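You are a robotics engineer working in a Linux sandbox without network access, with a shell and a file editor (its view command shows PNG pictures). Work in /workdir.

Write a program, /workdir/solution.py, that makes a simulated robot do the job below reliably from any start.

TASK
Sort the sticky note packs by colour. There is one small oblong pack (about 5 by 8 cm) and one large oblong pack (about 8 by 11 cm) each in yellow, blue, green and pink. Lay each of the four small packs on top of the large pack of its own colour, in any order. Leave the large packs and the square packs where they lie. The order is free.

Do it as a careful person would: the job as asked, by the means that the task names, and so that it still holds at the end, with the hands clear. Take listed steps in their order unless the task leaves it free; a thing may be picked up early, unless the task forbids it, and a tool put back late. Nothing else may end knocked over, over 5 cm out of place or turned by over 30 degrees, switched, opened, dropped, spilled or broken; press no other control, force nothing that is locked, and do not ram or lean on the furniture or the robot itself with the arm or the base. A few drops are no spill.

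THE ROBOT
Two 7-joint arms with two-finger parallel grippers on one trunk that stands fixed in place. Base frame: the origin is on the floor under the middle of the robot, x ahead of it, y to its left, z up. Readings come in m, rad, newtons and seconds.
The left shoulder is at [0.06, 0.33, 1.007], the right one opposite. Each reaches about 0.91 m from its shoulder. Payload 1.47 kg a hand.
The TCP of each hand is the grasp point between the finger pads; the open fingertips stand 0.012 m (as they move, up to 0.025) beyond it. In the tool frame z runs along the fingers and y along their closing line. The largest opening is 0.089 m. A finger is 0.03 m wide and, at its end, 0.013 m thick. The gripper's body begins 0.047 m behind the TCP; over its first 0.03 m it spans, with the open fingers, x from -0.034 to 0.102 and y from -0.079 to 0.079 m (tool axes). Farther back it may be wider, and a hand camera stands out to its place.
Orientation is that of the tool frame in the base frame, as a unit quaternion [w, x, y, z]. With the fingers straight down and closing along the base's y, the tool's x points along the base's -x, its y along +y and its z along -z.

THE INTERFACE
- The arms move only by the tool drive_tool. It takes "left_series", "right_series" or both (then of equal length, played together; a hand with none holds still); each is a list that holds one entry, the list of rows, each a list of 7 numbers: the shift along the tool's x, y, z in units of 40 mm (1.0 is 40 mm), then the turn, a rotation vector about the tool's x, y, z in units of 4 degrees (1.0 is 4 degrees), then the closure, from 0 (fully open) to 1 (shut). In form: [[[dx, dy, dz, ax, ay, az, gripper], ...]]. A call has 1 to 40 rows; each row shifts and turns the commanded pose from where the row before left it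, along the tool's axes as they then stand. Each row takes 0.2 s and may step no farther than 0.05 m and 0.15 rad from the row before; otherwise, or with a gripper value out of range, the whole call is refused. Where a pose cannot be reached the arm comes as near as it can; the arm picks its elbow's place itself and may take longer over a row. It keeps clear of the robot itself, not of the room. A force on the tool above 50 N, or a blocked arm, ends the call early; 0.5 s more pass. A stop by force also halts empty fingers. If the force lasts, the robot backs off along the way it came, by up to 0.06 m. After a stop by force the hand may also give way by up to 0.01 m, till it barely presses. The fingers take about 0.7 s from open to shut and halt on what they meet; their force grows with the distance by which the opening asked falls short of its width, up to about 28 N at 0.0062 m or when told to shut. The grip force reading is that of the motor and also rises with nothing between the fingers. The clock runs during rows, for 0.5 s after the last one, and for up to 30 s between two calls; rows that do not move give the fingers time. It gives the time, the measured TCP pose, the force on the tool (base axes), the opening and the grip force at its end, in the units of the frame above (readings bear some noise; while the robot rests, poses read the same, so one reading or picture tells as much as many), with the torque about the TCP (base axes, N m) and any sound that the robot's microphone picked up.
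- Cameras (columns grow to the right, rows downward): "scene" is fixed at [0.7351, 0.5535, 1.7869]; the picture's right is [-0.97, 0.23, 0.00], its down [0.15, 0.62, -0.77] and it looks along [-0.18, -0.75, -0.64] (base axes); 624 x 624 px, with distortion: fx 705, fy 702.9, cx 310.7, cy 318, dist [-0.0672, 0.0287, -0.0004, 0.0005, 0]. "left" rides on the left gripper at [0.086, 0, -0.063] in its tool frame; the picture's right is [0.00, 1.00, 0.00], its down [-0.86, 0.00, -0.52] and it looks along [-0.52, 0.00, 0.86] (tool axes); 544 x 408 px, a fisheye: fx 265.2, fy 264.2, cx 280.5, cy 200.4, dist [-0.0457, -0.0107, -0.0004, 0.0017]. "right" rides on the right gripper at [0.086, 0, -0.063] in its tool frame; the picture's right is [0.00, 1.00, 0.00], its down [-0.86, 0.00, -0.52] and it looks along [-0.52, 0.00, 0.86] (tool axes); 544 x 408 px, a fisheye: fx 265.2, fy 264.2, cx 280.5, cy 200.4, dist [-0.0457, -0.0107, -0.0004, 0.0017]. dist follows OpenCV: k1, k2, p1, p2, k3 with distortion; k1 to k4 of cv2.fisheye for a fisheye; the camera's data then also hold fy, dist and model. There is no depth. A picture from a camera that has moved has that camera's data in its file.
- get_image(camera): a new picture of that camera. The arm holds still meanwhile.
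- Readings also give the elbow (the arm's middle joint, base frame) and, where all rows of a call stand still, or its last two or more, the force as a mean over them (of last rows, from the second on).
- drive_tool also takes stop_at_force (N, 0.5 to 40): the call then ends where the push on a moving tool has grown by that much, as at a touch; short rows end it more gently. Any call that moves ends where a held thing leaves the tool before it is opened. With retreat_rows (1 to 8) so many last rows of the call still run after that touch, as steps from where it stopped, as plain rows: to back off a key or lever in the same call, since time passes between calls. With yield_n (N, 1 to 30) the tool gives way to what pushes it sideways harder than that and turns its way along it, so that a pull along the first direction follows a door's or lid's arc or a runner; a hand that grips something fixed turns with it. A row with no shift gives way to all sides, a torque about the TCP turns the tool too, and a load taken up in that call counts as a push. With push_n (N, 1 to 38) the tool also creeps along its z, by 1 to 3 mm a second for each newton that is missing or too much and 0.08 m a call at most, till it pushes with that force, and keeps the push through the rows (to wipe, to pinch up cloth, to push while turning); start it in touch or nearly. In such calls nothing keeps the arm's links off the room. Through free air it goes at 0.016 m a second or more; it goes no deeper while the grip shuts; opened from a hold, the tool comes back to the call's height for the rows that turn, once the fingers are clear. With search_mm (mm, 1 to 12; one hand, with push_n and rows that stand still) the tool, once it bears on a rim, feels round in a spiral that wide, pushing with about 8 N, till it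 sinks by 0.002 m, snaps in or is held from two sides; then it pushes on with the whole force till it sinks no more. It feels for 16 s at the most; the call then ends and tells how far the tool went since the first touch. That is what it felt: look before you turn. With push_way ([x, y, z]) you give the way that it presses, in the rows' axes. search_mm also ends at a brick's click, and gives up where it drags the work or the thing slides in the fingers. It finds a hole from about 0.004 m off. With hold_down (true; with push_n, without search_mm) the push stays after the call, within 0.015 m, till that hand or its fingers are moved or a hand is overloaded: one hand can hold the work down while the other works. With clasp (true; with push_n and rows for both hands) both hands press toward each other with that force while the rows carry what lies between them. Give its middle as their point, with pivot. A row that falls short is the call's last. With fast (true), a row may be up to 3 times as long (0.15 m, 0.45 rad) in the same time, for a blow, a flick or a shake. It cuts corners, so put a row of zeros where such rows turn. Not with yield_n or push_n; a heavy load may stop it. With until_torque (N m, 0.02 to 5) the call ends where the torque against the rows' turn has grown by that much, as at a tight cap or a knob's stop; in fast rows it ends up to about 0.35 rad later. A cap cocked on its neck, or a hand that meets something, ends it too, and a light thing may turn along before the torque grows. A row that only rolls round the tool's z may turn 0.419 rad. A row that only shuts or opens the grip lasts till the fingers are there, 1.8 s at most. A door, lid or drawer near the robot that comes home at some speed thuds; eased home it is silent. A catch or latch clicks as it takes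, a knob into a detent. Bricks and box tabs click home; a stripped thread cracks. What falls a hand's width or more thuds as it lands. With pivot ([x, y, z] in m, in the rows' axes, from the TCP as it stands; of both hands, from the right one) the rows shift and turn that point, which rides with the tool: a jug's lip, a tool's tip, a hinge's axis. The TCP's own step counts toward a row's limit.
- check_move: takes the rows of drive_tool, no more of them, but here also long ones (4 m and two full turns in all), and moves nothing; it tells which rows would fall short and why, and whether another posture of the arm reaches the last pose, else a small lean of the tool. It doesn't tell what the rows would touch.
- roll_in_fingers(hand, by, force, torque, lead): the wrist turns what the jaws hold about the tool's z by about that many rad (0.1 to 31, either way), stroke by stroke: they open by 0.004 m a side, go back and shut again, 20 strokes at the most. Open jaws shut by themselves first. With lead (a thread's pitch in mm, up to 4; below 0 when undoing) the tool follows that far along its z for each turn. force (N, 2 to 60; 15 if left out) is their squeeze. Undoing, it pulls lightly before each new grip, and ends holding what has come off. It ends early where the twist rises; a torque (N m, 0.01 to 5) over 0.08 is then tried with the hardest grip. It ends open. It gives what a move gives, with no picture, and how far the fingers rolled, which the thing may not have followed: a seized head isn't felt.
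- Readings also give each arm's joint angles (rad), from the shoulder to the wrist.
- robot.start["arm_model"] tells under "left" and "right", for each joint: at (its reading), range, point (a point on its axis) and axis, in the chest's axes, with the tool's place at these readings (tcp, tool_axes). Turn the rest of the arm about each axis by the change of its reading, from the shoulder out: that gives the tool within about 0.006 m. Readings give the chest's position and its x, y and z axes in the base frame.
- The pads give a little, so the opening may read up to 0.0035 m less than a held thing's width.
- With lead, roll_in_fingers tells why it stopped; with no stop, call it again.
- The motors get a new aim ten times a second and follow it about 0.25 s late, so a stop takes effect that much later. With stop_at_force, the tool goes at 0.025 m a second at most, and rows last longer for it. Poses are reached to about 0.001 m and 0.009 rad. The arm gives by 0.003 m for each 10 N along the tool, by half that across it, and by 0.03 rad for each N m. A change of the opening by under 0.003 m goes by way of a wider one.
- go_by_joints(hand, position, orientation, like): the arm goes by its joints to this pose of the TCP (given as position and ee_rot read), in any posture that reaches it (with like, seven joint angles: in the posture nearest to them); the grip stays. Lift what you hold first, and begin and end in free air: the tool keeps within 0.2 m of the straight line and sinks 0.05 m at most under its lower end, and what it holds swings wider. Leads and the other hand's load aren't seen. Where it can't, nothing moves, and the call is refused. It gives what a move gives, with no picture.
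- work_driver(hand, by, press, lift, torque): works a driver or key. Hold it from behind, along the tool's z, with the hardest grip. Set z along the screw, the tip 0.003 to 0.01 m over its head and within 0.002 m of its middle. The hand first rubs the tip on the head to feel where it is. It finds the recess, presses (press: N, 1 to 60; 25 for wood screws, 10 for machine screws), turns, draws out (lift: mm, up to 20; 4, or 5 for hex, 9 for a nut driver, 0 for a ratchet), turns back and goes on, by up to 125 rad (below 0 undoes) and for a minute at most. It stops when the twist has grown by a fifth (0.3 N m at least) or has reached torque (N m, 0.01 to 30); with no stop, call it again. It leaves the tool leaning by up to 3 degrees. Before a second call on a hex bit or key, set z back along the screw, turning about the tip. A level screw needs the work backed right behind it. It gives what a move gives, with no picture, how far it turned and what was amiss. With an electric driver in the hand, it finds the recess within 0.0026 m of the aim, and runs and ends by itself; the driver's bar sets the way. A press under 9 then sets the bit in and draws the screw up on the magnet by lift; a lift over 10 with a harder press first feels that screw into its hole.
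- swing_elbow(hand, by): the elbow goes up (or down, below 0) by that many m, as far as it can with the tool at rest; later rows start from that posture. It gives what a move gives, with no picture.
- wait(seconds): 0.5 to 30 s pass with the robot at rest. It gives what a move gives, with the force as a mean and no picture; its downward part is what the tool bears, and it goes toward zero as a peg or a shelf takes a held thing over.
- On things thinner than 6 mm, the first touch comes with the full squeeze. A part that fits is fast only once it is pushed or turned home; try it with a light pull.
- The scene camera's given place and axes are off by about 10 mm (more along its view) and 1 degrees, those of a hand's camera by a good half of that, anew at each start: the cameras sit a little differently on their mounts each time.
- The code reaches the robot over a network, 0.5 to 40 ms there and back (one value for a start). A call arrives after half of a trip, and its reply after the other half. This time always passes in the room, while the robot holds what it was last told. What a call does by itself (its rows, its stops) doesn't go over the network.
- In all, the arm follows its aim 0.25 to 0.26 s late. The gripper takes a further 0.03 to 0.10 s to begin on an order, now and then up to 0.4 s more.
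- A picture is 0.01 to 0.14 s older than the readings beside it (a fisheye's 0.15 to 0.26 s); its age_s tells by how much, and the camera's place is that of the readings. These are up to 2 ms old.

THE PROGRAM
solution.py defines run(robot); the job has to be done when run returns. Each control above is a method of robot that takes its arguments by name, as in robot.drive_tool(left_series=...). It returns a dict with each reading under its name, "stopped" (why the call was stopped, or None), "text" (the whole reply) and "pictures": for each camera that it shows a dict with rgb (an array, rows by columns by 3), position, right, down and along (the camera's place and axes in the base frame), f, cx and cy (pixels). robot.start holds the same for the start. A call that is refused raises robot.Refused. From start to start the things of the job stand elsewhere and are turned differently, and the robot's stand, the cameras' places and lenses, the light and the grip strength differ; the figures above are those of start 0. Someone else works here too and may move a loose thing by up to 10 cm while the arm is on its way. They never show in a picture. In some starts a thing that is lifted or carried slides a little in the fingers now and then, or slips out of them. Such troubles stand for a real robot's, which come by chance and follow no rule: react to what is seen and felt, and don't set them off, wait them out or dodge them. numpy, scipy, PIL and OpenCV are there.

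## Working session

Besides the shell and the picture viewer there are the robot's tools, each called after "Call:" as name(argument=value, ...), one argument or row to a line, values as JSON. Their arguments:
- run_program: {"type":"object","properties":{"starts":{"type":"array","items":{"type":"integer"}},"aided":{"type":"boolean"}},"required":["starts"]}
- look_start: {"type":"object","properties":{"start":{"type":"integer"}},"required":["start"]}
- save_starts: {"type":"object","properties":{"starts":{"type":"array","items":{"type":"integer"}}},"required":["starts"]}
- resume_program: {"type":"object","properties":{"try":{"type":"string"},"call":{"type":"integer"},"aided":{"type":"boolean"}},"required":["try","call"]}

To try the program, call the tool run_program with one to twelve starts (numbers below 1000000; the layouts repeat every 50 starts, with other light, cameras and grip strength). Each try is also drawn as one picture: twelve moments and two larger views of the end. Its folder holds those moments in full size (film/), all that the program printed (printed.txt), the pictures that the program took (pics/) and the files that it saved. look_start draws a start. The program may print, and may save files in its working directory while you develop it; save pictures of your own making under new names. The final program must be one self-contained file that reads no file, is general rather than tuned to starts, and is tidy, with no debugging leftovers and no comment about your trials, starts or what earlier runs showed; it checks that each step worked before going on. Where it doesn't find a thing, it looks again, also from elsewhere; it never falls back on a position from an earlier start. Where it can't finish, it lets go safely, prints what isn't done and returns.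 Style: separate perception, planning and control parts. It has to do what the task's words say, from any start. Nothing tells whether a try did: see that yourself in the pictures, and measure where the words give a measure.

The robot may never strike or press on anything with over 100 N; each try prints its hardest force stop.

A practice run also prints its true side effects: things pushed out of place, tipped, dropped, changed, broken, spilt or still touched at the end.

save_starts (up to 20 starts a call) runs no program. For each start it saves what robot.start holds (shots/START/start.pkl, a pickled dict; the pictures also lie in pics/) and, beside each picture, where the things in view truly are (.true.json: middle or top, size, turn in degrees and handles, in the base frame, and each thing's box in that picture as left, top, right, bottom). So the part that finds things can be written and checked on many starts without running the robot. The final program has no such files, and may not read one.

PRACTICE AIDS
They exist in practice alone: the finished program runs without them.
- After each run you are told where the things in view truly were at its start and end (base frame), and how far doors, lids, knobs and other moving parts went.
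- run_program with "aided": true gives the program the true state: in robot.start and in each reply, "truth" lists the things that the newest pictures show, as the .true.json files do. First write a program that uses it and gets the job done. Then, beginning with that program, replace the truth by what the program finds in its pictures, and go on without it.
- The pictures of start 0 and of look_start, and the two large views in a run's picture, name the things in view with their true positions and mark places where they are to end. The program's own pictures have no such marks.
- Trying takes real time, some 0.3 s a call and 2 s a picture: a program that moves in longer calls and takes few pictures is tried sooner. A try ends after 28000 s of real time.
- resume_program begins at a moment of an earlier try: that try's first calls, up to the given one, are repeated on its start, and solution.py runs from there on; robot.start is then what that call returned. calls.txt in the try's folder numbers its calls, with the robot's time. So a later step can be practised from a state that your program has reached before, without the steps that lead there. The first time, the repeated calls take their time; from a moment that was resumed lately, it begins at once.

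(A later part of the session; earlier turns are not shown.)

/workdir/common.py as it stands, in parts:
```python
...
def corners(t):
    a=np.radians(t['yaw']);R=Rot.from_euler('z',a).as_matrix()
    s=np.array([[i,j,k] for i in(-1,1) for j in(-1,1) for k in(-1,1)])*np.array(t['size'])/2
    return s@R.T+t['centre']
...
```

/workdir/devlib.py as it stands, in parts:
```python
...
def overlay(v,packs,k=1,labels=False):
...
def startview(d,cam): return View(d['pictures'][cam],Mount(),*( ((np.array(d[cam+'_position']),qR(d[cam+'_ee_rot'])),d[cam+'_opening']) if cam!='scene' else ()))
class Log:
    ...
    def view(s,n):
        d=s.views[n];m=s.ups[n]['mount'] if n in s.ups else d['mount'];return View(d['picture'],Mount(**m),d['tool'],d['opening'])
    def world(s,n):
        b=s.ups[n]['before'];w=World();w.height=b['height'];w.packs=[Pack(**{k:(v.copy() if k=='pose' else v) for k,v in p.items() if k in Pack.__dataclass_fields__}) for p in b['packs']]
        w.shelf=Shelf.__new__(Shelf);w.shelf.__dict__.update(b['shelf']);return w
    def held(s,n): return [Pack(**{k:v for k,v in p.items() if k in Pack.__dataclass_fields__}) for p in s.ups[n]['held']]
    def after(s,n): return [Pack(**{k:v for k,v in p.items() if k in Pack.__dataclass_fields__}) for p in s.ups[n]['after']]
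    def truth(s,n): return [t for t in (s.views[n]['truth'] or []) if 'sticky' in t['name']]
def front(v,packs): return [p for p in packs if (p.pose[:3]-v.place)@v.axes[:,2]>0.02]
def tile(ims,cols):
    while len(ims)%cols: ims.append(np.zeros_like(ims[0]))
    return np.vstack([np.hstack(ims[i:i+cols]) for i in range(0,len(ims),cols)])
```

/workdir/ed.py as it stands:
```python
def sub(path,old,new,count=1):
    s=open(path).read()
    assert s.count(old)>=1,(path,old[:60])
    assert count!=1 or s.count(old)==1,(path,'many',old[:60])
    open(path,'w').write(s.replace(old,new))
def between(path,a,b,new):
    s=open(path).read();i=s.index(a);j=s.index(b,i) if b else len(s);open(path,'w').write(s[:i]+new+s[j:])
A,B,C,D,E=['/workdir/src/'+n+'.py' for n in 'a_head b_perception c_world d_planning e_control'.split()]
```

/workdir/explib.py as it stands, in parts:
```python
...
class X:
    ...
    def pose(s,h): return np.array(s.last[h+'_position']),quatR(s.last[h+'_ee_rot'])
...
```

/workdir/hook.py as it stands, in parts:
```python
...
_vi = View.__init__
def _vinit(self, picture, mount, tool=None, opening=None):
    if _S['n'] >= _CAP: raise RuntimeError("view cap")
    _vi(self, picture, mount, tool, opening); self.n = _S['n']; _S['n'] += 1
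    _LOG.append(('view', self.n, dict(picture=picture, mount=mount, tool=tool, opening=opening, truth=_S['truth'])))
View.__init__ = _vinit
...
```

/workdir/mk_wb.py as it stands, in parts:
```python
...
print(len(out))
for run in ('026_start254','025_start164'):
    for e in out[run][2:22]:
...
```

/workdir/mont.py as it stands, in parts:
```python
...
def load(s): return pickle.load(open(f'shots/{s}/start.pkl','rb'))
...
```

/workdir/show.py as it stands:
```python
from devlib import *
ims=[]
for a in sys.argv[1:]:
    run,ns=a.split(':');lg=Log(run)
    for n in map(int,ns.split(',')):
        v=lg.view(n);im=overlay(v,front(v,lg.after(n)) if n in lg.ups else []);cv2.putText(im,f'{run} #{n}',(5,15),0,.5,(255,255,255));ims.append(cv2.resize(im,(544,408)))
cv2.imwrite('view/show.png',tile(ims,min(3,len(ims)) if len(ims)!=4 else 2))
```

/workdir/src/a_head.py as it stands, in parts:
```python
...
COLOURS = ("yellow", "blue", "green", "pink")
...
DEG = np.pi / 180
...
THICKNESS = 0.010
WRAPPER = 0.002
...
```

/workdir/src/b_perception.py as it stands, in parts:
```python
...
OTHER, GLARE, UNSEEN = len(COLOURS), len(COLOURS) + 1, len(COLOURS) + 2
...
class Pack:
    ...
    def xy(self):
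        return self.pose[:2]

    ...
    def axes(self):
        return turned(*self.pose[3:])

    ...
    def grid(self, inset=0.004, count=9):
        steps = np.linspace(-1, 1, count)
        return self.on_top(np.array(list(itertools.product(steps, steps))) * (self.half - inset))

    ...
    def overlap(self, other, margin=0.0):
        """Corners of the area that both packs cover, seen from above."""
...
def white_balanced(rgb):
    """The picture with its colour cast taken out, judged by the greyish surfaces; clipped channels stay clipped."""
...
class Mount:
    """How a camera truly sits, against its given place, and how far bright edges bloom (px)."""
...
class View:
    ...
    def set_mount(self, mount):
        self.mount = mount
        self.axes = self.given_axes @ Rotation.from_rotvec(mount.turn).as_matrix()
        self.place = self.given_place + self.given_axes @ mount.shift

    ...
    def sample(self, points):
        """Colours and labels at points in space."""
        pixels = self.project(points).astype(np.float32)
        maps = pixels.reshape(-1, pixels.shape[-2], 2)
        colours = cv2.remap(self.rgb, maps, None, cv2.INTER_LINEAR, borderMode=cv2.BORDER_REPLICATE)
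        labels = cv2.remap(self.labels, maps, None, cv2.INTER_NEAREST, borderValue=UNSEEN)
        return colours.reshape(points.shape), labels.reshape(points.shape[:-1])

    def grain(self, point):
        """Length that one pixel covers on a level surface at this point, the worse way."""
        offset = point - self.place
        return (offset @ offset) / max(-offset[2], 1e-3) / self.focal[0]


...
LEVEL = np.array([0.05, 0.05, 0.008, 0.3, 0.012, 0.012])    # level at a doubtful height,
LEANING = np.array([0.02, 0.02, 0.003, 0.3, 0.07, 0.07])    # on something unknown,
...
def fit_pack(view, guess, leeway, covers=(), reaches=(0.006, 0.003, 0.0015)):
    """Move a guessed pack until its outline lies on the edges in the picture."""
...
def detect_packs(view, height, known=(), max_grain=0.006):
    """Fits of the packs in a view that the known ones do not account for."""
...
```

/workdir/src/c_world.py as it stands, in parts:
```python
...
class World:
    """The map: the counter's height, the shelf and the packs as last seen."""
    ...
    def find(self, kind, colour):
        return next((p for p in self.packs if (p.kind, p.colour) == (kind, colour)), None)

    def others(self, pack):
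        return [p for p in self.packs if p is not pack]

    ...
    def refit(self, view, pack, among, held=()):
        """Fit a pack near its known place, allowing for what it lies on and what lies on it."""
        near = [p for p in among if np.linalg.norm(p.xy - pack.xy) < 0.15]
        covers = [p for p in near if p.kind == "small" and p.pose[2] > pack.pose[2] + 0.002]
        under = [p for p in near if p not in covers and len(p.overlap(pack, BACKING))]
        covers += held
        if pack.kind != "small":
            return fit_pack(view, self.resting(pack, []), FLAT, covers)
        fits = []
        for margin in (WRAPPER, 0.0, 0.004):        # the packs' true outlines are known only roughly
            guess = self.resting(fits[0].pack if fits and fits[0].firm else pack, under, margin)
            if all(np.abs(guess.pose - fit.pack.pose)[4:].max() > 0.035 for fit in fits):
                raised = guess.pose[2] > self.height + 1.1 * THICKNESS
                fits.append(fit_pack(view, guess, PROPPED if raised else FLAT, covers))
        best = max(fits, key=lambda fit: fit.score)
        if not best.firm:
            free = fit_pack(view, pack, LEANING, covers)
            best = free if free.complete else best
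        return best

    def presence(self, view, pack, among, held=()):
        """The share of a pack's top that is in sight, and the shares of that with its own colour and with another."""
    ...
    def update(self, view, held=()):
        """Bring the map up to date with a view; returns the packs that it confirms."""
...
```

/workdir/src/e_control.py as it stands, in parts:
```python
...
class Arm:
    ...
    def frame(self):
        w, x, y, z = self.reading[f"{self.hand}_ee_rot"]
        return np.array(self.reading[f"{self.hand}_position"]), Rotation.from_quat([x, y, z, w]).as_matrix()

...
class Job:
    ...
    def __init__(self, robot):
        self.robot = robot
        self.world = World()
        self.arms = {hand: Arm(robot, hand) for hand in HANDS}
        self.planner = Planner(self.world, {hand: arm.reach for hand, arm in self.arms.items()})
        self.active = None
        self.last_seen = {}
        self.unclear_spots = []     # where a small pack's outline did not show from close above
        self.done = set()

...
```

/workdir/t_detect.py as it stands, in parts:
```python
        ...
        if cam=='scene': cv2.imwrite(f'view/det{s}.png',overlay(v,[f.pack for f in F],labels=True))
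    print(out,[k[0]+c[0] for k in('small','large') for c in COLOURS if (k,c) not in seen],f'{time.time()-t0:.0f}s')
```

```bash
cd /workdir && export OMP_NUM_THREADS=1 OPENBLAS_NUM_THREADS=1 && cat > t_wb2.py <<'E'
import pickle,numpy as np,cv2
np.set_printoptions(linewidth=200,suppress=True)
D={}
for k in range(4): D.update(pickle.load(open(f'wb{k}.pkl','rb')))
def est(e,lo,sat):
    px=np.float32(e['small'].reshape(-1,3))
    top,low=px.max(1),px.min(1)
    g=px[(top>lo)&(top<.9)&(top-low<sat*top)]
    return np.r_[np.median(g/g.mean(1,keepdims=True),axis=0) if len(g)>=100 else np.ones(3),np.percentile(top,97)]
for lo,sat,target in((.04,.25,0),(.04,.3,.6),(.04,.3,.7)):
    R={c:[] for c in('yellow','blue','green','pink')};H=[]
    for run,rows in D.items():
        casts={}
        for e in rows:
            casts.setdefault(e['cam'],[]).append(est(e,lo,sat))
            m=np.median(casts[e['cam']],axis=0);cast=m[:3]/np.clip(target/m[3],1,3)
            for c,k,x in e['cols']:
                if x.max()<.93:
                    h,s,v=cv2.cvtColor(np.float32(x/cast)[None,None],cv2.COLOR_RGB2HSV)[0,0]
                    R[c].append([(h+60)%360-60,s,v,s*v])
        gv=[x.max() for e in rows for c,k,x in e['cols'] if c=='green']
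        H.append((run[4:],round(np.median(gv),2) if gv else 0,[np.percentile(np.array(c)[:,3],[0,50,100]).round(2).tolist() for c in casts.values() if len(c)>3],[np.median(c,axis=0)[:3].round(2).tolist() for c in casts.values() if len(c)>3]))
    print(lo,sat,target)
    for c in R:
        q=np.percentile(R[c],[0,2,50,98,100],axis=0);print('  ',c[:4],len(R[c]),'hue',q[:,0].round(0),'sat',q[:,1].round(2),'val',q[:,2].round(2),'chroma',q[:,3].round(2))
for h in sorted(H,key=lambda h:h[1])[:14]: print(h)
E
python3 t_wb2.py
```

```text
0.04 0.25 0
   yell 1487 hue [47. 48. 50. 52. 73.] sat [0.19 0.49 0.56 0.59 0.61] val [0.44 0.57 0.79 0.96 1.  ] chroma [0.18 0.32 0.44 0.53 0.56]
   blue 1362 hue [190. 192. 194. 197. 198.] sat [0.22 0.29 0.34 0.37 0.39] val [0.38 0.45 0.7  0.87 0.94] chroma [0.13 0.16 0.23 0.29 0.31]
   gree 1412 hue [69. 80. 85. 90. 97.] sat [0.18 0.24 0.29 0.32 0.34] val [0.35 0.39 0.67 0.9  0.94] chroma [0.1  0.13 0.19 0.24 0.27]
   pink 849 hue [-0.  1.  3.  4.  9.] sat [0.22 0.33 0.43 0.47 0.48] val [0.4  0.46 0.81 0.98 1.03] chroma [0.17 0.21 0.34 0.4  0.43]
0.04 0.3 0.6
   yell 1487 hue [47. 48. 50. 52. 72.] sat [0.19 0.49 0.56 0.59 0.61] val [0.45 0.58 0.79 0.96 1.  ] chroma [0.18 0.33 0.44 0.53 0.56]
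   blue 1362 hue [189. 191. 194. 197. 198.] sat [0.22 0.29 0.34 0.37 0.39] val [0.43 0.49 0.7  0.87 0.94] chroma [0.15 0.17 0.23 0.28 0.31]
   gree 1412 hue [69. 80. 84. 90. 95.] sat [0.18 0.24 0.29 0.32 0.33] val [0.38 0.46 0.67 0.9  0.94] chroma [0.11 0.14 0.19 0.24 0.26]
   pink 849 hue [0. 1. 3. 4. 9.] sat [0.22 0.34 0.43 0.46 0.47] val [0.46 0.55 0.81 0.98 1.04] chroma [0.19 0.24 0.34 0.4  0.43]
0.04 0.3 0.7
   yell 1487 hue [47. 48. 50. 52. 72.] sat [0.19 0.49 0.56 0.59 0.61] val [0.48 0.61 0.79 0.97 1.  ] chroma [0.18 0.34 0.44 0.53 0.56]
   blue 1362 hue [189. 191. 194. 197. 198.] sat [0.22 0.29 0.34 0.37 0.39] val [0.43 0.52 0.7  0.87 0.94] chroma [0.15 0.18 0.23 0.28 0.31]
   gree 1412 hue [69. 80. 84. 90. 95.] sat [0.18 0.24 0.29 0.32 0.33] val [0.39 0.5  0.67 0.91 0.94] chroma [0.11 0.15 0.19 0.24 0.26]
   pink 849 hue [0. 1. 3. 4. 9.] sat [0.22 0.34 0.43 0.46 0.47] val [0.52 0.6  0.81 0.98 1.04] chroma [0.22 0.26 0.34 0.4  0.43]
('start254', np.float32(0.39), [[0.46, 0.5, 0.7]], [[0.9900000095367432, 1.0, 1.0199999809265137]])
('start217', np.float32(0.47), [[0.5, 0.56, 0.75]], [[1.0, 1.0, 1.0]])
('start207', np.float32(0.51), [[0.54, 0.64, 0.85]], [[1.0099999904632568, 0.9900000095367432, 1.0]])
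('start256', np.float32(0.55), [[0.55, 0.66, 0.85]], [[0.9399999976158142, 0.9900000095367432, 1.0700000524520874]])
('start53', np.float32(0.56), [[0.57, 0.67, 0.79]], [[0.9599999785423279, 0.9900000095367432, 1.0499999523162842]])
('start201', np.float32(0.57), [[0.64, 0.68, 0.93]], [[0.9300000071525574, 0.9900000095367432, 1.0800000429153442]])
('start222', np.float32(0.57), [[0.59, 0.67, 0.91]], [[0.9399999976158142, 1.0, 1.059999942779541]])
('start275', np.float32(0.58), [[0.59, 0.69, 0.86]], [[0.949999988079071, 1.0, 1.0499999523162842]])
('start252', np.float32(0.58), [[0.58, 0.67, 0.82]], [[0.9800000190734863, 1.0, 1.0299999713897705]])
('start215', np.float32(0.58), [[0.62, 0.71, 0.82]], [[0.949999988079071, 1.0, 1.0499999523162842]])
('start66', np.float32(0.59), [[0.63, 0.7, 0.88]], [[0.9700000286102295, 1.0199999809265137, 1.0199999809265137]])
('start251', np.float32(0.6), [[0.63, 0.72, 0.91]], [[0.9599999785423279, 1.0, 1.0299999713897705]])
('start203', np.float32(0.6), [[0.62, 0.76, 0.85]], [[1.0499999523162842, 1.0, 0.949999988079071]])
('start208', np.float32(0.61), [[0.64, 0.72, 0.89]], [[0.9599999785423279, 1.0, 1.0399999618530273]])
```

```bash
cd /workdir && rm -f wb?.pkl && grep -n "Mount\|\.mount\|View(" src/*.py hook.py mock.py setlib.py mkset.py common.py devlib.py | cut -c1-190; cat setlib.py mkset.py; wc -l mock.py
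```

```text
src/b_perception.py:121:class Mount:
src/b_perception.py:148:        self.mount = mount
src/b_perception.py:249:        return np.sum(normals[self.sides] * self.rays, axis=1) * self.view.focal[0] - self.view.mount.bloom
src/c_world.py:34:        mount, level = Mount(*np.split(x[:6] * doubt[:6], 2), x[6] * doubt[6]), height + x[7] * doubt[7]
src/e_control.py:26:        self.mount = Mount()
src/e_control.py:159:        return View(picture, self.mount, self.frame(), self.opening)
src/e_control.py:234:        return View(self.robot.get_image(camera="scene")["pictures"]["scene"], Mount())
src/e_control.py:258:            arm.mount, self.world.height = result
src/e_control.py:261:            view.set_mount(arm.mount)
src/e_control.py:267:        views = [View(pictures["scene"], Mount())]
src/e_control.py:268:        views += [View(pictures[hand], arm.mount, arm.frame(), arm.opening) for hand, arm in self.arms.items()]
src/e_control.py:304:        self.fit_mount(arm, [view for view in views if view.mount is arm.mount])
hook.py:73:    _LOG.append(('update', view.n, dict(before=before.__dict__ | dict(packs=[p.__dict__ for p in before.packs], shelf=before.shelf.__dict__), held=[p.__dict__ for p in held], afte
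hook.py:91:        _say(f"height {w.height:.4f} " + " ".join(f"{h}:{np.round(a.mount.turn,4)} {np.round(a.mount.shift,4)} {a.mount.bloom:.2f}" for h, a in _S['job'].arms.items()))
setlib.py:8:def mk(e,gain=1,veil=0): return View(expose(e['picture'],gain,veil),Mount(**e['mount']),e['tool'],e['opening'])
devlib.py:16:def startview(d,cam): return View(d['pictures'][cam],Mount(),*( ((np.array(d[cam+'_position']),qR(d[cam+'_ee_rot'])),d[cam+'_opening']) if cam!='scene' else ()))
devlib.py:21:        d=s.views[n];m=s.ups[n]['mount'] if n in s.ups else d['mount'];return View(d['picture'],Mount(**m),d['tool'],d['opening'])
from devlib import *
def getset(): return pickle.load(open('/workdir/set.pkl','rb'))
def expose(pic,gain,veil=0):
    if gain==1 and not veil: return pic
    lin=(pic['rgb']/255.)**2.2
    lin=lin*gain+veil*lin.mean(2,keepdims=True)
    return dict(pic,rgb=np.uint8(np.clip(lin,0,1)**(1/2.2)*255+.5))
def mk(e,gain=1,veil=0): return View(expose(e['picture'],gain,veil),Mount(**e['mount']),e['tool'],e['opening'])
def pk(L): return [Pack(**{k:v for k,v in p.items() if k in Pack.__dataclass_fields__}) for p in L]
def visible(v,e,need=.95):
    P=pk(e['packs']);H=pk(e['held']);w=World();w.packs=P;out=[]
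    for p in P:
        if (p.pose[:3]-v.place)@v.axes[:,2]<0.03 or v.grain(p.pose[:3])>.0026: continue
        if (v.sample(p.corners(.003)[None])[1]==UNSEEN).any(): continue
        if w.presence(v,p,w.others(p),H)[0]>=need: out.append(p)
    return out
from devlib import *
S=[]
for r in sorted(os.listdir('runs')):
    if r[:3] not in('008','011','012','013','014') or not os.path.exists(f'runs/{r}/log.pkl'): continue
    lg=Log(r);ns=[n for n in sorted(lg.ups) if lg.views[n]['tool'] is not None]
    if r=='014_start58': ns=[n for n in ns if n<=38 or n in(59,64,65,70,91,96,97)]
    for n in ns:
        d=lg.views[n];packs=lg.after(n);T=lg.truth(n)
        if r=='014_start58':
            base={(p.kind,p.colour,round(p.xy[0],1)):p for p in lg.after(50 if n>40 else 16)}
            packs=list(base.values())
            for k,c,x,y,h in [('small','pink',.204,.717,-144),('square','green',.388,.709,-73),('square','pink',.369,.832,-111)]+([('small','yellow',.392,.604,-157)] if n<40 else []):
                packs=[p for p in packs if np.hypot(p.xy[0]-x,p.xy[1]-y)>.03]+[Pack(c,k,np.array([x,y,.93,h*DEG,0,0]))]
            if n>40: packs=[p for p in packs if p.kind!='small' or p.colour=='pink']
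        S.append(dict(run=r,n=n,picture=d['picture'],mount=lg.ups[n]['mount'],tool=d['tool'],opening=d['opening'],packs=[p.__dict__ for p in packs],held=[p.__dict__ for p in lg.held(n)],height=lg.ups[n]['before']['height'],truth=T))
pickle.dump(S,open('set.pkl','wb'));print(len(S))
73 mock.py
```

```bash
cd /workdir && export OMP_NUM_THREADS=1 OPENBLAS_NUM_THREADS=1 && cat mock.py | cut -c1-260 | head -73; python3 - <<'E'
from ed import *
between(B,'def white_balanced(rgb):','@dataclass(eq=False)\nclass Mount:','')
E
sed -n 98,135p src/b_perception.py
```

```text
"""Kinematic stand-in for the robot: tests planning and posture control with a true map."""
from t_plan import *
class Refused(Exception): pass
class Mock:
    Refused=Refused
    def __init__(m,s):
        m.start=load(s);m.J={h:Joints(m.start['arm_model'][h],m.start['chest position']) for h in HANDS}
        m.lim={h:np.array(m.start['arm_model'][h]['range']) for h in HANDS}
        m.q={h:np.array(m.start[h+'_joint angles']) for h in HANDS};m.cmd={h:m.J[h].forward(m.q[h])[:2] for h in HANDS}
        m.op={h:.089 for h in HANDS};m.n=dict(go=0,dr=0,short=0);m.hist=[];m.t=0
    def reply(m,text=''):
        r=dict(stopped=None,text=text)
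        for h in HANDS:
            p,a,_=m.J[h].forward(m.q[h]);x,y,z,w=Rotation.from_matrix(a).as_quat()
            r|={h+'_position':p.tolist(),h+'_ee_rot':[w,x,y,z],h+'_joint angles':m.q[h].tolist(),h+'_opening':m.op[h]}
        return r
    def follow(m,h,rows,log):
        q=m.q[h];p,a=m.cmd[h];short=False
        for r in np.array(rows):
            n=int(max(np.linalg.norm(r[:3])*.04/.02,np.linalg.norm(r[3:6])*4/4,1))+1
            for k in range(1,n+1):
                pp=p+a@r[:3]*.04*k/n;aa=a@Rotation.from_rotvec(r[3:6]*4*DEG*k/n).as_matrix()
                q=np.clip(m.J[h].nearest(q,pp,aa),*m.lim[h].T)
                if log: m.hist.append(q)
            p,a=pp,aa;f=m.J[h].forward(q)
            short|=np.linalg.norm(f[0]-p)>.01 or Rotation.from_matrix(f[1]@a.T).magnitude()>.05
        return q,(p,a),short
    def check_move(m,**k):
        h=[h for h in HANDS if h+'_series' in k][0]
        bad=m.follow(h,k[h+'_series'][0],False)[2];m.n['short']+=bad
        return dict(text='fall short at its end' if bad else '')
    def drive_tool(m,**k):
        h=[h for h in HANDS if h+'_series' in k][0];rows=k[h+'_series'][0]
        m.q[h],m.cmd[h],short=m.follow(h,rows,True);m.n['dr']+=1;m.t+=.5+.2*len(rows)
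        o=.089*(1-rows[-1][6]);m.op[h]=.057 if .025<o<.035 else o
        if short: m.cmd[h]=m.J[h].forward(m.q[h])[:2]
        return m.reply()
    def go_by_joints(m,hand,position,orientation,like):
        m.q[hand]=np.clip(m.J[hand].nearest(np.array(like),np.array(position),qR(orientation)),*m.lim[hand].T);m.cmd[hand]=m.J[hand].forward(m.q[hand])[:2];m.n['go']+=1;m.t+=1.2
        return m.reply()
Arm.look=lambda a:None
Job.observe=lambda j,v,held=():list(j.world.packs)
Job.look_in_hand=lambda j,a,c:list(j.world.packs)
def _cal(j,arm): arm.calibrated=True
Job.calibrate=_cal
def _slide(j,arm,step,small):
    j.descend(arm,step,0,[step.end]);arm.move([step.end],.025);small.pose=j.world.resting(small.at(small.pose+(step.end-step.pose)*[1,1,1,.5,1,1]),j.world.others(small)).pose;j.back_off(arm)
Job.slide=_slide
def trial(s,seed):
    rng=np.random.default_rng(seed*100+s);m=Mock(s);j=Job(m);w,_=setup(s);j.world.packs,j.world.shelf=w.packs,w.shelf;w=j.world
    if seed:
        for c in COLOURS:
            p=w.find('small',c)
            for _ in range(300):
                if rng.random()<.5: xy=p.xy+rng.uniform(0,.1)*direction(rng.uniform(0,7))
                else: xy=w.shelf.point(rng.uniform(.06,w.shelf.along(p.xy)),rng.uniform(.1,.22))
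                n=p.at([*xy,.93,rng.uniform(0,7),0,0])
                if w.shelf.carries(xy) and w.shelf.depth(n.corners()).min()>.005 and not any(len(n.overlap(q,WRAPPER)) for q in w.others(p) if q.kind=='small' or q.kind=='large'):
                    p.pose=w.resting(n,[q for q in w.others(p)]).pose;break
    msgs=[];import builtins;t0=time.time()
    _p=builtins.print;builtins.print=lambda s:msgs.append(s)
    j.survey=lambda:None
    cnt=[0];pk=j.pick
    def pick(*a): cnt[0]+=1;return pk(*a)
    j.pick=pick
    Job.ATTEMPTS=8;Job.ROUNDS=2;j.work();j.finish();builtins.print=_p
    Q=np.array(m.hist)/DEG
    bad=[x for x in msgs if not x.startswith('Done')]
    print(f"{s}/{seed} done{len(j.done)} picks{cnt[0]} t{m.t:.0f} go{m.n['go']} short{m.n['short']} J3<{np.abs(Q[:,2]).max():.0f} J5<{np.abs(Q[:,4]).max():.0f} J6>{Q[:,5].min():.0f} J7<{np.abs(Q[:,6]).max():.0f} cpu{time.time()-t0:.0f}",sorted(set(bad))[:3],fl
    return j,m
if __name__=='__main__':
    for seed in eval(sys.argv[1]):
        for s in map(int,sys.argv[2:]): trial(s,seed)
        "yellow": (hue > 38) & (hue < 66) & (saturation > 0.23),
        "blue": (hue > 165) & (hue < 218) & (saturation > 0.08),
        "pink": ((hue > 330) | (hue < 20)) & (saturation > 0.08) & (saturation < 0.56),
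    }
    for colour, rule in rules.items():
        labels[np.where(value > OVEREXPOSED, overexposed_rules[colour], rule & (value > 0.22))] = LABELS[colour]
    return labels


@dataclass(eq=False)
class Mount:
    """How a camera truly sits, against its given place, and how far bright edges bloom (px)."""
    turn: tuple = (0.0, 0.0, 0.0)
    shift: tuple = (0.0, 0.0, 0.0)
    bloom: float = 0.0


class View:
    """One picture with its camera's geometry."""

    def __init__(self, picture, mount, tool=None, opening=None):
        self.rgb = white_balanced(picture["rgb"])
        self.focal = np.array([picture["f"], picture.get("fy", picture["f"])], float)
        self.centre = np.array([picture["cx"], picture["cy"]], float)
        self.dist = np.array(picture.get("dist", np.zeros(5)), float)
        self.fisheye = picture.get("model") == "fisheye"
        self.given_place = np.array(picture["position"], float)
        u, _, vt = np.linalg.svd(np.array([picture["right"], picture["down"], picture["along"]]).T)
        self.given_axes = u @ vt
        self.set_mount(mount)
        self.labels = label_pixels(self.rgb)
        if self.fisheye:
            self._hide_lens_rim()
        if tool is not None:
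            self._hide_gripper(*tool, opening)

    def set_mount(self, mount):
        self.mount = mount
```

```bash
cd /workdir && export OMP_NUM_THREADS=1 OPENBLAS_NUM_THREADS=1 && python3 - <<'E'
from ed import *
sub(B,'''class View:
    """One picture with its camera's geometry."""

    def __init__(self, picture, mount, tool=None, opening=None):
        self.rgb = white_balanced(picture["rgb"])
''','''class Camera:
    """What is known of a camera: its mount, and the colour cast and the highlights of its pictures so far."""

    def __init__(self):
        self.mount = Mount()
        self.casts, self.highlights = [], []

    def develop(self, rgb):
        """A picture with the cast of the greyish surfaces taken out, brightened if dim; clipped channels stay so."""
        rgb = rgb.astype(np.float32) / 255
        pixels = cv2.blur(rgb, (5, 5))[::4, ::4].reshape(-1, 3)
        top, low = pixels.max(1), pixels.min(1)
        grey = pixels[(top > 0.04) & (top < 0.9) & (top - low < 0.3 * top)]
        self.casts.append(np.median(grey / grey.mean(1, keepdims=True), axis=0) if len(grey) > 100 else np.ones(3))
        self.highlights.append(np.percentile(top, 97))
        balance = 1 + (1 / np.median(self.casts, axis=0) - 1) * np.clip((1 - rgb) / 0.12, 0, 1)
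        gain = 0.7 / np.clip(np.median(self.highlights), 0.2, 0.7)
        return np.clip(rgb * balance * gain, 0, 1).astype(np.float32)


class View:
    """One picture with its camera's geometry."""

    def __init__(self, picture, camera, tool=None, opening=None):
        self.camera = camera
        self.rgb = camera.develop(picture["rgb"])
''')
sub(B,'''        self.set_mount(mount)
        self.labels''','''        self.set_mount(camera.mount)
        self.labels''')
sub(E,'''        self.mount = Mount()
''','''        self.camera = Camera()
''')
sub(E,'View(picture, self.mount, self.frame()','View(picture, self.camera, self.frame()')
sub(E,'["pictures"]["scene"], Mount())','["pictures"]["scene"], self.scene_camera)')
sub(E,'[View(pictures["scene"], Mount())]','[View(pictures["scene"], self.scene_camera)]')
sub(E,'arm.mount, self.world.height = result','arm.camera.mount, self.world.height = result')
sub(E,'view.set_mount(arm.mount)','view.set_mount(arm.camera.mount)')
sub(E,'View(pictures[hand], arm.mount,','View(pictures[hand], arm.camera,')
sub(E,'if view.mount is arm.mount]','if view.camera is arm.camera]')
sub(E,'''        self.world = World()
''','''        self.world = World()
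        self.scene_camera = Camera()
''')
s=open('hook.py').read()
s=s.replace("def _vinit(self, picture, mount, tool=None, opening=None):","def _vinit(self, picture, camera, tool=None, opening=None):").replace("_vi(self, picture, mount, tool, opening)","_vi(self, picture, camera, tool, opening)").replace("dict(picture=picture, mount=mount,","dict(picture=picture, mount=camera.mount,").replace("a.mount.","a.camera.mount.")
open('hook.py','w').write(s)
s=open('devlib.py').read()
s=s.replace("def startview(d,cam): return View(d['pictures'][cam],Mount(),","def startview(d,cam): return View(d['pictures'][cam],Camera(),")
s=s.replace("""return View(d['picture'],Mount(**m),d['tool'],d['opening'])""","""return View(d['picture'],s.camera(n,m),d['tool'],d['opening'])
    def camera(s,n,m):
        if not hasattr(s,'hist'):
            s.hist={};cams={};last=None
            for e in s.L:
                if e[0]=='call' and e[1]=='get_image': last=e[2]['camera']
                if e[0]=='view':
                    name=last or ['scene','left','right'][e[1]];c=cams.setdefault(name,Camera())
                    s.hist[e[1]]=(list(c.casts),list(c.highlights));c.develop(s.edit(e[2]['picture'])['rgb'])
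        c=Camera();c.mount=Mount(**m);c.casts,c.highlights=map(list,s.hist[n]);return c
    def edit(s,pic): return pic""").replace("View(d['picture'],s.camera","View(s.edit(d['picture']),s.camera")
open('devlib.py','w').write(s)
E
cat > t_254.py <<'E'
from devlib import *
lg=Log('026_start254')
w=lg.world(10)
for n in range(10,37):
    v=lg.view(n);held=lg.held(n)
    if n in (15,27): w.packs=[p for p in w.packs if (p.kind,p.colour)!=('small','green')]
    b=list(w.packs);c=w.update(v,held);nm=lambda p:p.kind[:2]+p.colour[0]
    sg=w.find('small','green')
    print(n,[nm(p) for p in c],'gone',[nm(p) for p in b if p not in w.packs],None if sg is None else sg.pose.round(3)[:3])
E
python3 t_254.py | tr -d "'"; python3 show.py 026_start254:11,15,16,19 && echo ok
```

```text
10 [lag, lap] gone [] [0.745 0.617 0.93 ]
11 [sqp, lab, lap, lag] gone [] [0.745 0.617 0.93 ]
12 [sqp, sqg, lay, lab, lag, lap] gone [] [0.745 0.617 0.93 ]
13 [smb, sqb, lay, sqp, lag, lab, lap] gone [] [0.745 0.617 0.93 ]
14 [smb, smg, lay] gone [] [0.746 0.616 0.93 ]
15 [sqp, lag, sqb, lab, lap] gone [] None
16 [sqp, lay, lab, lap, lag, smg] gone [] [0.608 0.116 0.94 ]
17 [smg, sqp, lag, sqb, lay, lab, lap] gone [] [0.608 0.116 0.94 ]
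18 [smg, sqg, sqp, lag, sqb, lab, lap] gone [] [0.609 0.117 0.939]
19 [smg, sqp, lag, sqg, sqb, lab, lap] gone [] [0.609 0.117 0.939]
20 [smg, sqp, lay, lab, lap, lag] gone [] [0.609 0.117 0.939]
21 [smg, sqp, lag, sqb, lay, lab, lap] gone [] [0.609 0.117 0.939]
22 [smg, sqp, sqg, lag, sqb, lab, lap] gone [] [0.609 0.117 0.939]
23 [smg, lag, sqp, sqg, sqb, lab, lap] gone [] [0.609 0.116 0.939]
24 [smg, sqp, lay, lab, lap, lag] gone [] [0.609 0.116 0.939]
25 [smg, sqp, lag, sqb, lay, lab, lap] gone [] [0.609 0.116 0.939]
26 [smg, sqp, sqg, lag, sqb, lab, lap] gone [] [0.609 0.116 0.939]
27 [sqp, sqb, lab, lap, lag] gone [] None
28 [sqp, lay, lab, lap, lag, smg] gone [] [0.61  0.116 0.94 ]
29 [smg, sqg, sqp, lag, sqb, lab, lap] gone [] [0.61  0.116 0.939]
30 [smg, sqp, lag, sqg, sqb, lab, lap] gone [] [0.61  0.115 0.94 ]
31 [smg, lag, sqp, sqb, sqg, lab, lap] gone [] [0.61  0.116 0.939]
32 [smg, lag, sqp, sqb, sqg, lab, lap] gone [] [0.61  0.115 0.939]
33 [smg, sqp, lay, lab, lap, lag] gone [] [0.61  0.115 0.939]
34 [smg, sqp, lag, sqg, sqb, lab, lap] gone [] [0.61  0.115 0.94 ]
35 [smg, sqp, lag, sqg, sqb, lab, lap] gone [] [0.61  0.116 0.939]
36 [smg, sqp, lay, lab, lap, lag] gone [] [0.61  0.116 0.939]
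ok
```

View /workdir/view/show.png

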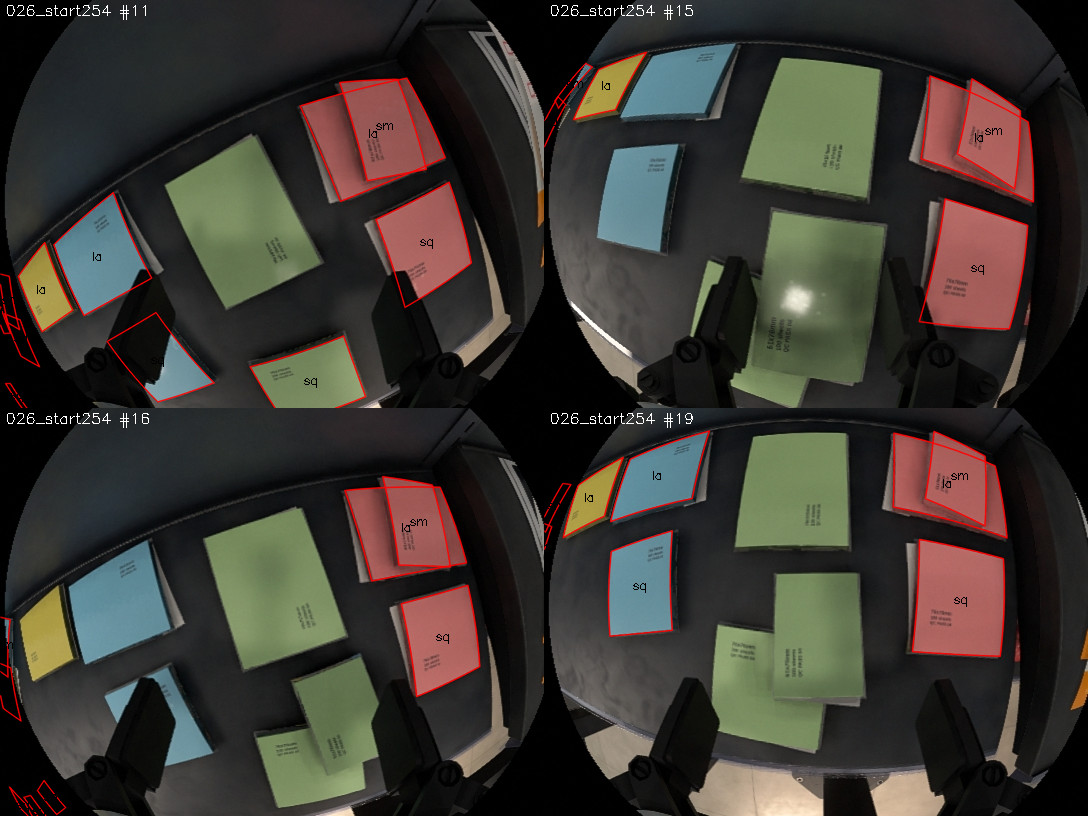

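```bash
cd /workdir && export OMP_NUM_THREADS=1 OPENBLAS_NUM_THREADS=1 && cat > t_unm.py <<'E'
from devlib import *
import collections
# a small pack whose support is missing from the map: does the refit find its height?
runs=[os.path.basename(r) for r in sorted(glob.glob('runs/02[4-5]_*')) if os.path.exists(r+'/log.pkl')][int(sys.argv[1])::2]
C=collections.Counter();bad=[]
for run in runs:
    lg=Log(run)
    for n in sorted(lg.ups)[5::2]:
        v=lg.view(n);w=lg.world(n);w.packs=lg.after(n);held=lg.held(n)
        for p in [p for p in w.packs if p.kind=='small' and v.grain(p.pose[:3])<.0013]:
            o=w.others(p)
            if w.presence(v,p,o,held)[0]<.95: continue
            under=[q for q in o if len(q.overlap(p,WRAPPER))]
            case='flat' if not under else 'level' if p.axes[2,2]>np.cos(2*DEG) else 'leaning'
            for name,among in (('known',o),('unknown',[q for q in o if q not in under])):
                if name=='unknown' and not under: continue
                f=w.refit(v,p,among,held);err=np.abs(f.pack.corners()-p.corners())[:,2].max()
                r='unsure' if not f.firm else 'ok' if err<.004 else 'WRONG'
                C[case,name,r]+=1
                if r=='WRONG' and name=='known': bad.append((run,n,p.colour,round(err*1000)))
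print(sorted(C.items()),bad)
E
(python3 t_unm.py 0 & python3 t_unm.py 1; wait); python3 - <<'E'
from ed import *
sub(C,'''        if not best.firm:
            free = fit_pack(view, pack, LEANING, covers)
            best = free if free.complete else best
        return best
''','''        for leeway in (LEANING, LEVEL):             # it may lie on something that is not in the map
            if best.score < 0.8:
                free = fit_pack(view, pack, leeway, covers)
                best = free if free.complete and (free.score > best.score + 0.15 or not best.firm) else best
        return best
''')
E
echo; (python3 t_unm.py 0 & python3 t_unm.py 1; wait)
```

```text
[(('flat', 'known', 'ok'), 18), (('leaning', 'known', 'WRONG'), 1), (('leaning', 'known', 'ok'), 6), (('leaning', 'unknown', 'WRONG'), 5), (('leaning', 'unknown', 'ok'), 1), (('leaning', 'unknown', 'unsure'), 1), (('level', 'known', 'ok'), 67), (('level', 'unknown', 'WRONG'), 6), (('level', 'unknown', 'ok'), 61)] [('024_start275', 14, 'green', 15)]
[(('flat', 'known', 'ok'), 24), (('leaning', 'known', 'ok'), 12), (('leaning', 'unknown', 'WRONG'), 12), (('level', 'known', 'ok'), 69), (('level', 'unknown', 'WRONG'), 2), (('level', 'unknown', 'ok'), 67)] []

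[(('flat', 'known', 'ok'), 18), (('leaning', 'known', 'WRONG'), 1), (('leaning', 'known', 'ok'), 6), (('leaning', 'unknown', 'ok'), 7), (('level', 'known', 'ok'), 67), (('level', 'unknown', 'WRONG'), 1), (('level', 'unknown', 'ok'), 66)] [('024_start275', 14, 'green', 15)]
[(('flat', 'known', 'ok'), 24), (('leaning', 'known', 'ok'), 12), (('leaning', 'unknown', 'WRONG'), 1), (('leaning', 'unknown', 'ok'), 11), (('level', 'known', 'ok'), 69), (('level', 'unknown', 'ok'), 69)] []
```

```bash
cd /workdir && export OMP_NUM_THREADS=1 OPENBLAS_NUM_THREADS=1 && grep -B6 -A6 "update view#14 " runs/024_start275/trace.txt | cut -c1-190; cat > t_lab.py <<'E'
from devlib import *
import collections
# label accuracy and detection rate under other exposures and casts;  args: part
def expose(pic,gain,veil,cast):
    lin=(pic['rgb']/255.)**2.2*np.array(cast)**2.2
    lin=lin*gain+veil*lin.mean(2,keepdims=True)
    return dict(pic,rgb=np.uint8(np.clip(lin,0,1)**(1/2.2)*255+.5))
def visible(v,P,H):
    w=World();w.packs=P;out=[]
    for p in P:
        if (p.pose[:3]-v.place)@v.axes[:,2]<0.03 or v.grain(p.pose[:3])>.0026: continue
        if (v.sample(p.corners(.003)[None])[1]==UNSEEN).any(): continue
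        if w.presence(v,p,w.others(p),H)[0]>=.95: out.append(p)
    return out
conds=[('plain',1,0,(1,1,1)),('x2.2',2.2,.3,(1,1,1)),('dim',.25,0,(1,1,1)),('x4',4,.3,(1,1,1)),('warm',.6,0,(1.08,1,.9)),('cold',.6,0,(.9,1,1.08))]
runs=[os.path.basename(r) for r in sorted(glob.glob('runs/02[25]_*')) if os.path.exists(r+'/log.pkl')][::2]
for name,gain,veil,cast in conds[int(sys.argv[1])::2]:
    C=collections.Counter();bad=[];miss=[];errs=[];t0=time.time()
    for k,run in enumerate(runs):
        lg=Log(run);lg.edit=lambda pic:expose(pic,gain,veil,cast)
        for n in sorted(lg.ups)[5+k%5::5]:
            v=lg.view(n);P=lg.after(n);H=lg.held(n);height=lg.ups[n]['before']['height'];T=lg.truth(n);tag=f"{run[9:]}#{n}"
            F=[f.pack for f in detect_packs(v,height+THICKNESS,H,.0026)]
            for p in visible(v,P,H):
                if p.pose[2]>height+.019: continue
                j=np.bincount(v.sample(p.grid()[None])[1].ravel(),minlength=7).argmax()
                C['ok' if j==COLOURS.index(p.colour) else 'wrong' if j<4 else 'white' if j==GLARE else 'none']+=1
                if j<4 and j!=COLOURS.index(p.colour): bad.append(f"L:{tag}:{p.kind[:2]}{p.colour[0]}>{COLOURS[j][0]}")
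                m=[f for f in F if (f.kind,f.colour)==(p.kind,p.colour) and np.linalg.norm(f.xy-p.xy)<.02]
                C['found' if m else 'missed']+=1
                if m: errs.append(np.linalg.norm(m[0].xy-p.xy))
                elif p.kind!='square': miss.append(f"{tag}:{p.kind[:2]}{p.colour[0]}")
            for f in F:
                near=[p for p in P if np.linalg.norm(f.xy-p.xy)<.03]
                if near and not any((f.kind,f.colour)==(p.kind,p.colour) for p in near): bad.append(f"D:{tag}:{near[0].kind[:2]}{near[0].colour[0]}>{f.kind[:2]}{f.colour[0]}")
                elif not near and f.kind!='square' and T and not any(np.hypot(*(f.xy-t['centre'][:2]))<.03 for t in T): bad.append(f"F:{tag}:{f.kind[:2]}{f.colour[0]}{f.xy.round(2)}")
    print(name,dict(C),'err mm',(np.percentile(errs,[50,90,100])*1000).round(1),f'{time.time()-t0:.0f}s\n  bad',len(bad),' '.join(bad[:14]),'\n  miss',len(miss),' '.join(miss[:14]),flush=True)
E
(python3 t_lab.py 0 & python3 t_lab.py 1; wait) 2>&1 | cut -c1-500
```

```text
 135.7 c87    > release(right, green)
 138.0 c89   > check_stack(green, 0.0100)
 138.0 c89    > look_at([ 0.142 -0.713], 0.2000, aside=0.0900)
 138.0 c89     > park(left)
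 138.0 c89     > travel(right, [0.218 -0.647 0.9915|-78 0 -35], 0.0890)
 141.5 c94    < look_at view#14
 141.5 c94    update view#14 n=15 smg:4/-7/-3 smp:2/-1/0 smb:2/-2/-0 lay:1/-1/-0 sqb:2/-1/0 sqp:2/-1/-0 lap:3/-1/0 lab:4/-1/1 lag:3/-1/-0
 141.5 c94   < check_stack False
 141.5 c94   > next_step(small-green[0.140 -0.714 0.9326|-97 -2 12], large-green[0.142 -0.713 0.9293|100 -0 -0])
 141.5 c94   < next_step Transfer(right L35 p[-22.    0.   -7.9] op0.08222369678982627 c2.0 [0.143 -0.690 0.9294|-86 -0 -23] spot=None)
 141.5 c94   > park(left)
 141.5 c94   > travel(right, [0.141 -0.656 0.9844|-86 0 -23], 0.0890)
 144.7 c98   update view#15 n=15 smp:2/-1/0 smg:2/-2/0 lay:1/-1/-0 lag:3/-1/-0 sqb:2/-1/0 lap:3/-1/0 lab:4/-1/0
plain {'ok': 87, 'found': 86, 'missed': 1} err mm [0.4 1.2 9.1] 58s
  bad 2 D:200#18:sqy>smy D:229#16:sqp>smp 
  miss 0 
x2.2 {'ok': 65, 'found': 87, 'white': 22} err mm [0.5 2.1 9.1] 65s
  bad 2 F:229#16:smy[ 0.16 -0.88] F:229#26:smg[ 0.54 -0.79] 
  miss 0 
dim {'ok': 87, 'found': 86, 'missed': 1} err mm [0.4 1.2 9.1] 77s
  bad 1 D:200#18:sqy>smy 
  miss 0 
x4 {'white': 59, 'found': 87, 'ok': 28} err mm [0.7 3.5 8.9] 94s
  bad 6 F:200#23:smp[ 0.45 -0.8 ] F:202#24:smg[ 0.54 -0.79] F:204#20:smp[0.73 0.05] F:229#26:smg[ 0.54 -0.79] F:255#18:smp[0.63 0.05] F:257#19:smg[0.64 0.17] 
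  miss 0 
warm {'ok': 87, 'found': 86, 'missed': 1} err mm [0.4 1.2 9.1] 82s
  bad 1 D:200#18:sqy>smy 
  miss 0 
cold {'ok': 87, 'found': 86, 'missed': 1} err mm [0.4 1.2 9.1] 82s
  bad 2 D:200#18:sqy>smy D:229#16:sqp>smp 
  miss 0 
```

```bash
cd /workdir && export OMP_NUM_THREADS=1 OPENBLAS_NUM_THREADS=1 && (python3 t_sketch.py 0 & python3 t_sketch.py 1; wait) 2>&1 | cut -c1-200
```

```text
15 views 1 ['la-p[ 0.58 -0.  ](sqp 0.02)'] [] [-0.268  0.01   0.013  0.018  0.989  3.202]
25 views 1 [] ['lp'] [-4.808 -0.037  0.013  0.011  1.005  3.462]
51 views 1 [] ['lp'] [-0.335  0.013  0.017  0.011  1.048  5.445]
74 views 1 ['la-p[0.53 0.  ](sqp 0.02)'] [] [-0.301  0.012  0.015  0.015  1.008  3.311]
79 views 1 [] [] [0.565 0.055 0.049 0.024 1.091 5.737]
157 views 1 ['la-p[0.51 0.05](sqp 0.04)'] [] [-0.994 -0.022 -0.012 -0.032  1.025  3.934]
167 views 1 [] ['lp'] [ 4.129  0.059  0.016 -0.16   0.944  3.699]
169 views 1 ['la-p[0.59 0.01](sqp 0.01)'] [] [4.003 0.048 0.006 0.008 0.984 4.785]
177 views 1 [] [] [-0.363  0.051  0.054  0.014  1.073  3.966]
179 views 1 [] ['lp'] [ 1.072  0.03   0.019 -0.114  0.959  3.609]
[[-4.808e+00 -4.100e-02 -2.700e-02 -1.600e-01  9.340e-01  2.979e+00]
 [-5.910e-01  5.000e-03  1.300e-02 -4.000e-03  9.890e-01  4.244e+00]
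 [ 4.129e+00  5.900e-02  5.400e-02  2.700e-02  1.091e+00  7.505e+00]]
6 views 1 [] ['lp'] [ 0.288 -0.006 -0.009 -0.016  1.034  3.252]
10 views 1 [] ['lp'] [ 4.755  0.033 -0.017 -0.138  0.953  3.429]
50 views 1 [] ['lp'] [-6.840e-01 -3.000e-03  4.000e-03 -1.290e-01  9.360e-01  3.556e+00]
67 NO SKETCH 14
100 views 3 ['sm-p[ 0.36 -0.77](sqp 0.02)'] [] [-0.972  0.013  0.024  0.011  1.064  8.65 ]
110 views 3 [] ['lg'] [ 4.516e+00  4.400e-02 -3.000e-03  8.000e-03  1.083e+00  7.780e+00]
126 views 1 [] ['lp'] [ 3.506  0.087  0.05  -0.117  1.001  3.544]
162 views 1 ['la-y[0.57 0.43](lay 0.08)'] [] [-7.694 -0.053  0.027 -0.04   0.92   4.34 ]
178 views 1 ['sq-y[0.39 0.71](sqg 0.01)'] ['sg'] [-1.040e+00  1.000e-03  1.200e-02 -8.000e-03  9.910e-01  5.104e+00]
[[-7.694e+00 -5.300e-02 -1.800e-02 -1.380e-01  9.200e-01  2.543e+00]
 [-9.040e-01  4.000e-03  1.300e-02 -6.000e-03  9.960e-01  4.583e+00]
 [ 4.755e+00  8.700e-02  5.000e-02  3.100e-02  1.096e+00  8.650e+00]]
```

```bash
cd /workdir && export OMP_NUM_THREADS=1 OPENBLAS_NUM_THREADS=1 && cat > t_x.py <<'E'
from devlib import *
ims=[]
for run,n in (('022_start200',18),('025_start229',16)):
    lg=Log(run);v=lg.view(n);F=detect_packs(v,lg.ups[n]['before']['height']+THICKNESS,lg.held(n),.0026)
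    print([(f.pack.kind,f.pack.colour,f.pack.pose[:3].round(3).tolist(),round(f.score,2)) for f in F if f.pack.kind=='small'])
    ims.append(overlay(v,[f.pack for f in F]))
lg=Log('024_start275');v=lg.view(14);ims.append(overlay(v,front(v,lg.after(14))))
cv2.imwrite('view/show.png',tile(ims,3))
E
python3 t_x.py && echo ok
```

```text
[('small', 'yellow', [0.765, -0.404, 0.927], np.float64(0.83)), ('small', 'blue', [0.777, -0.472, 0.93], np.float64(0.82))]
[('small', 'pink', [0.363, -0.835, 0.927], np.float64(0.73))]
ok
```

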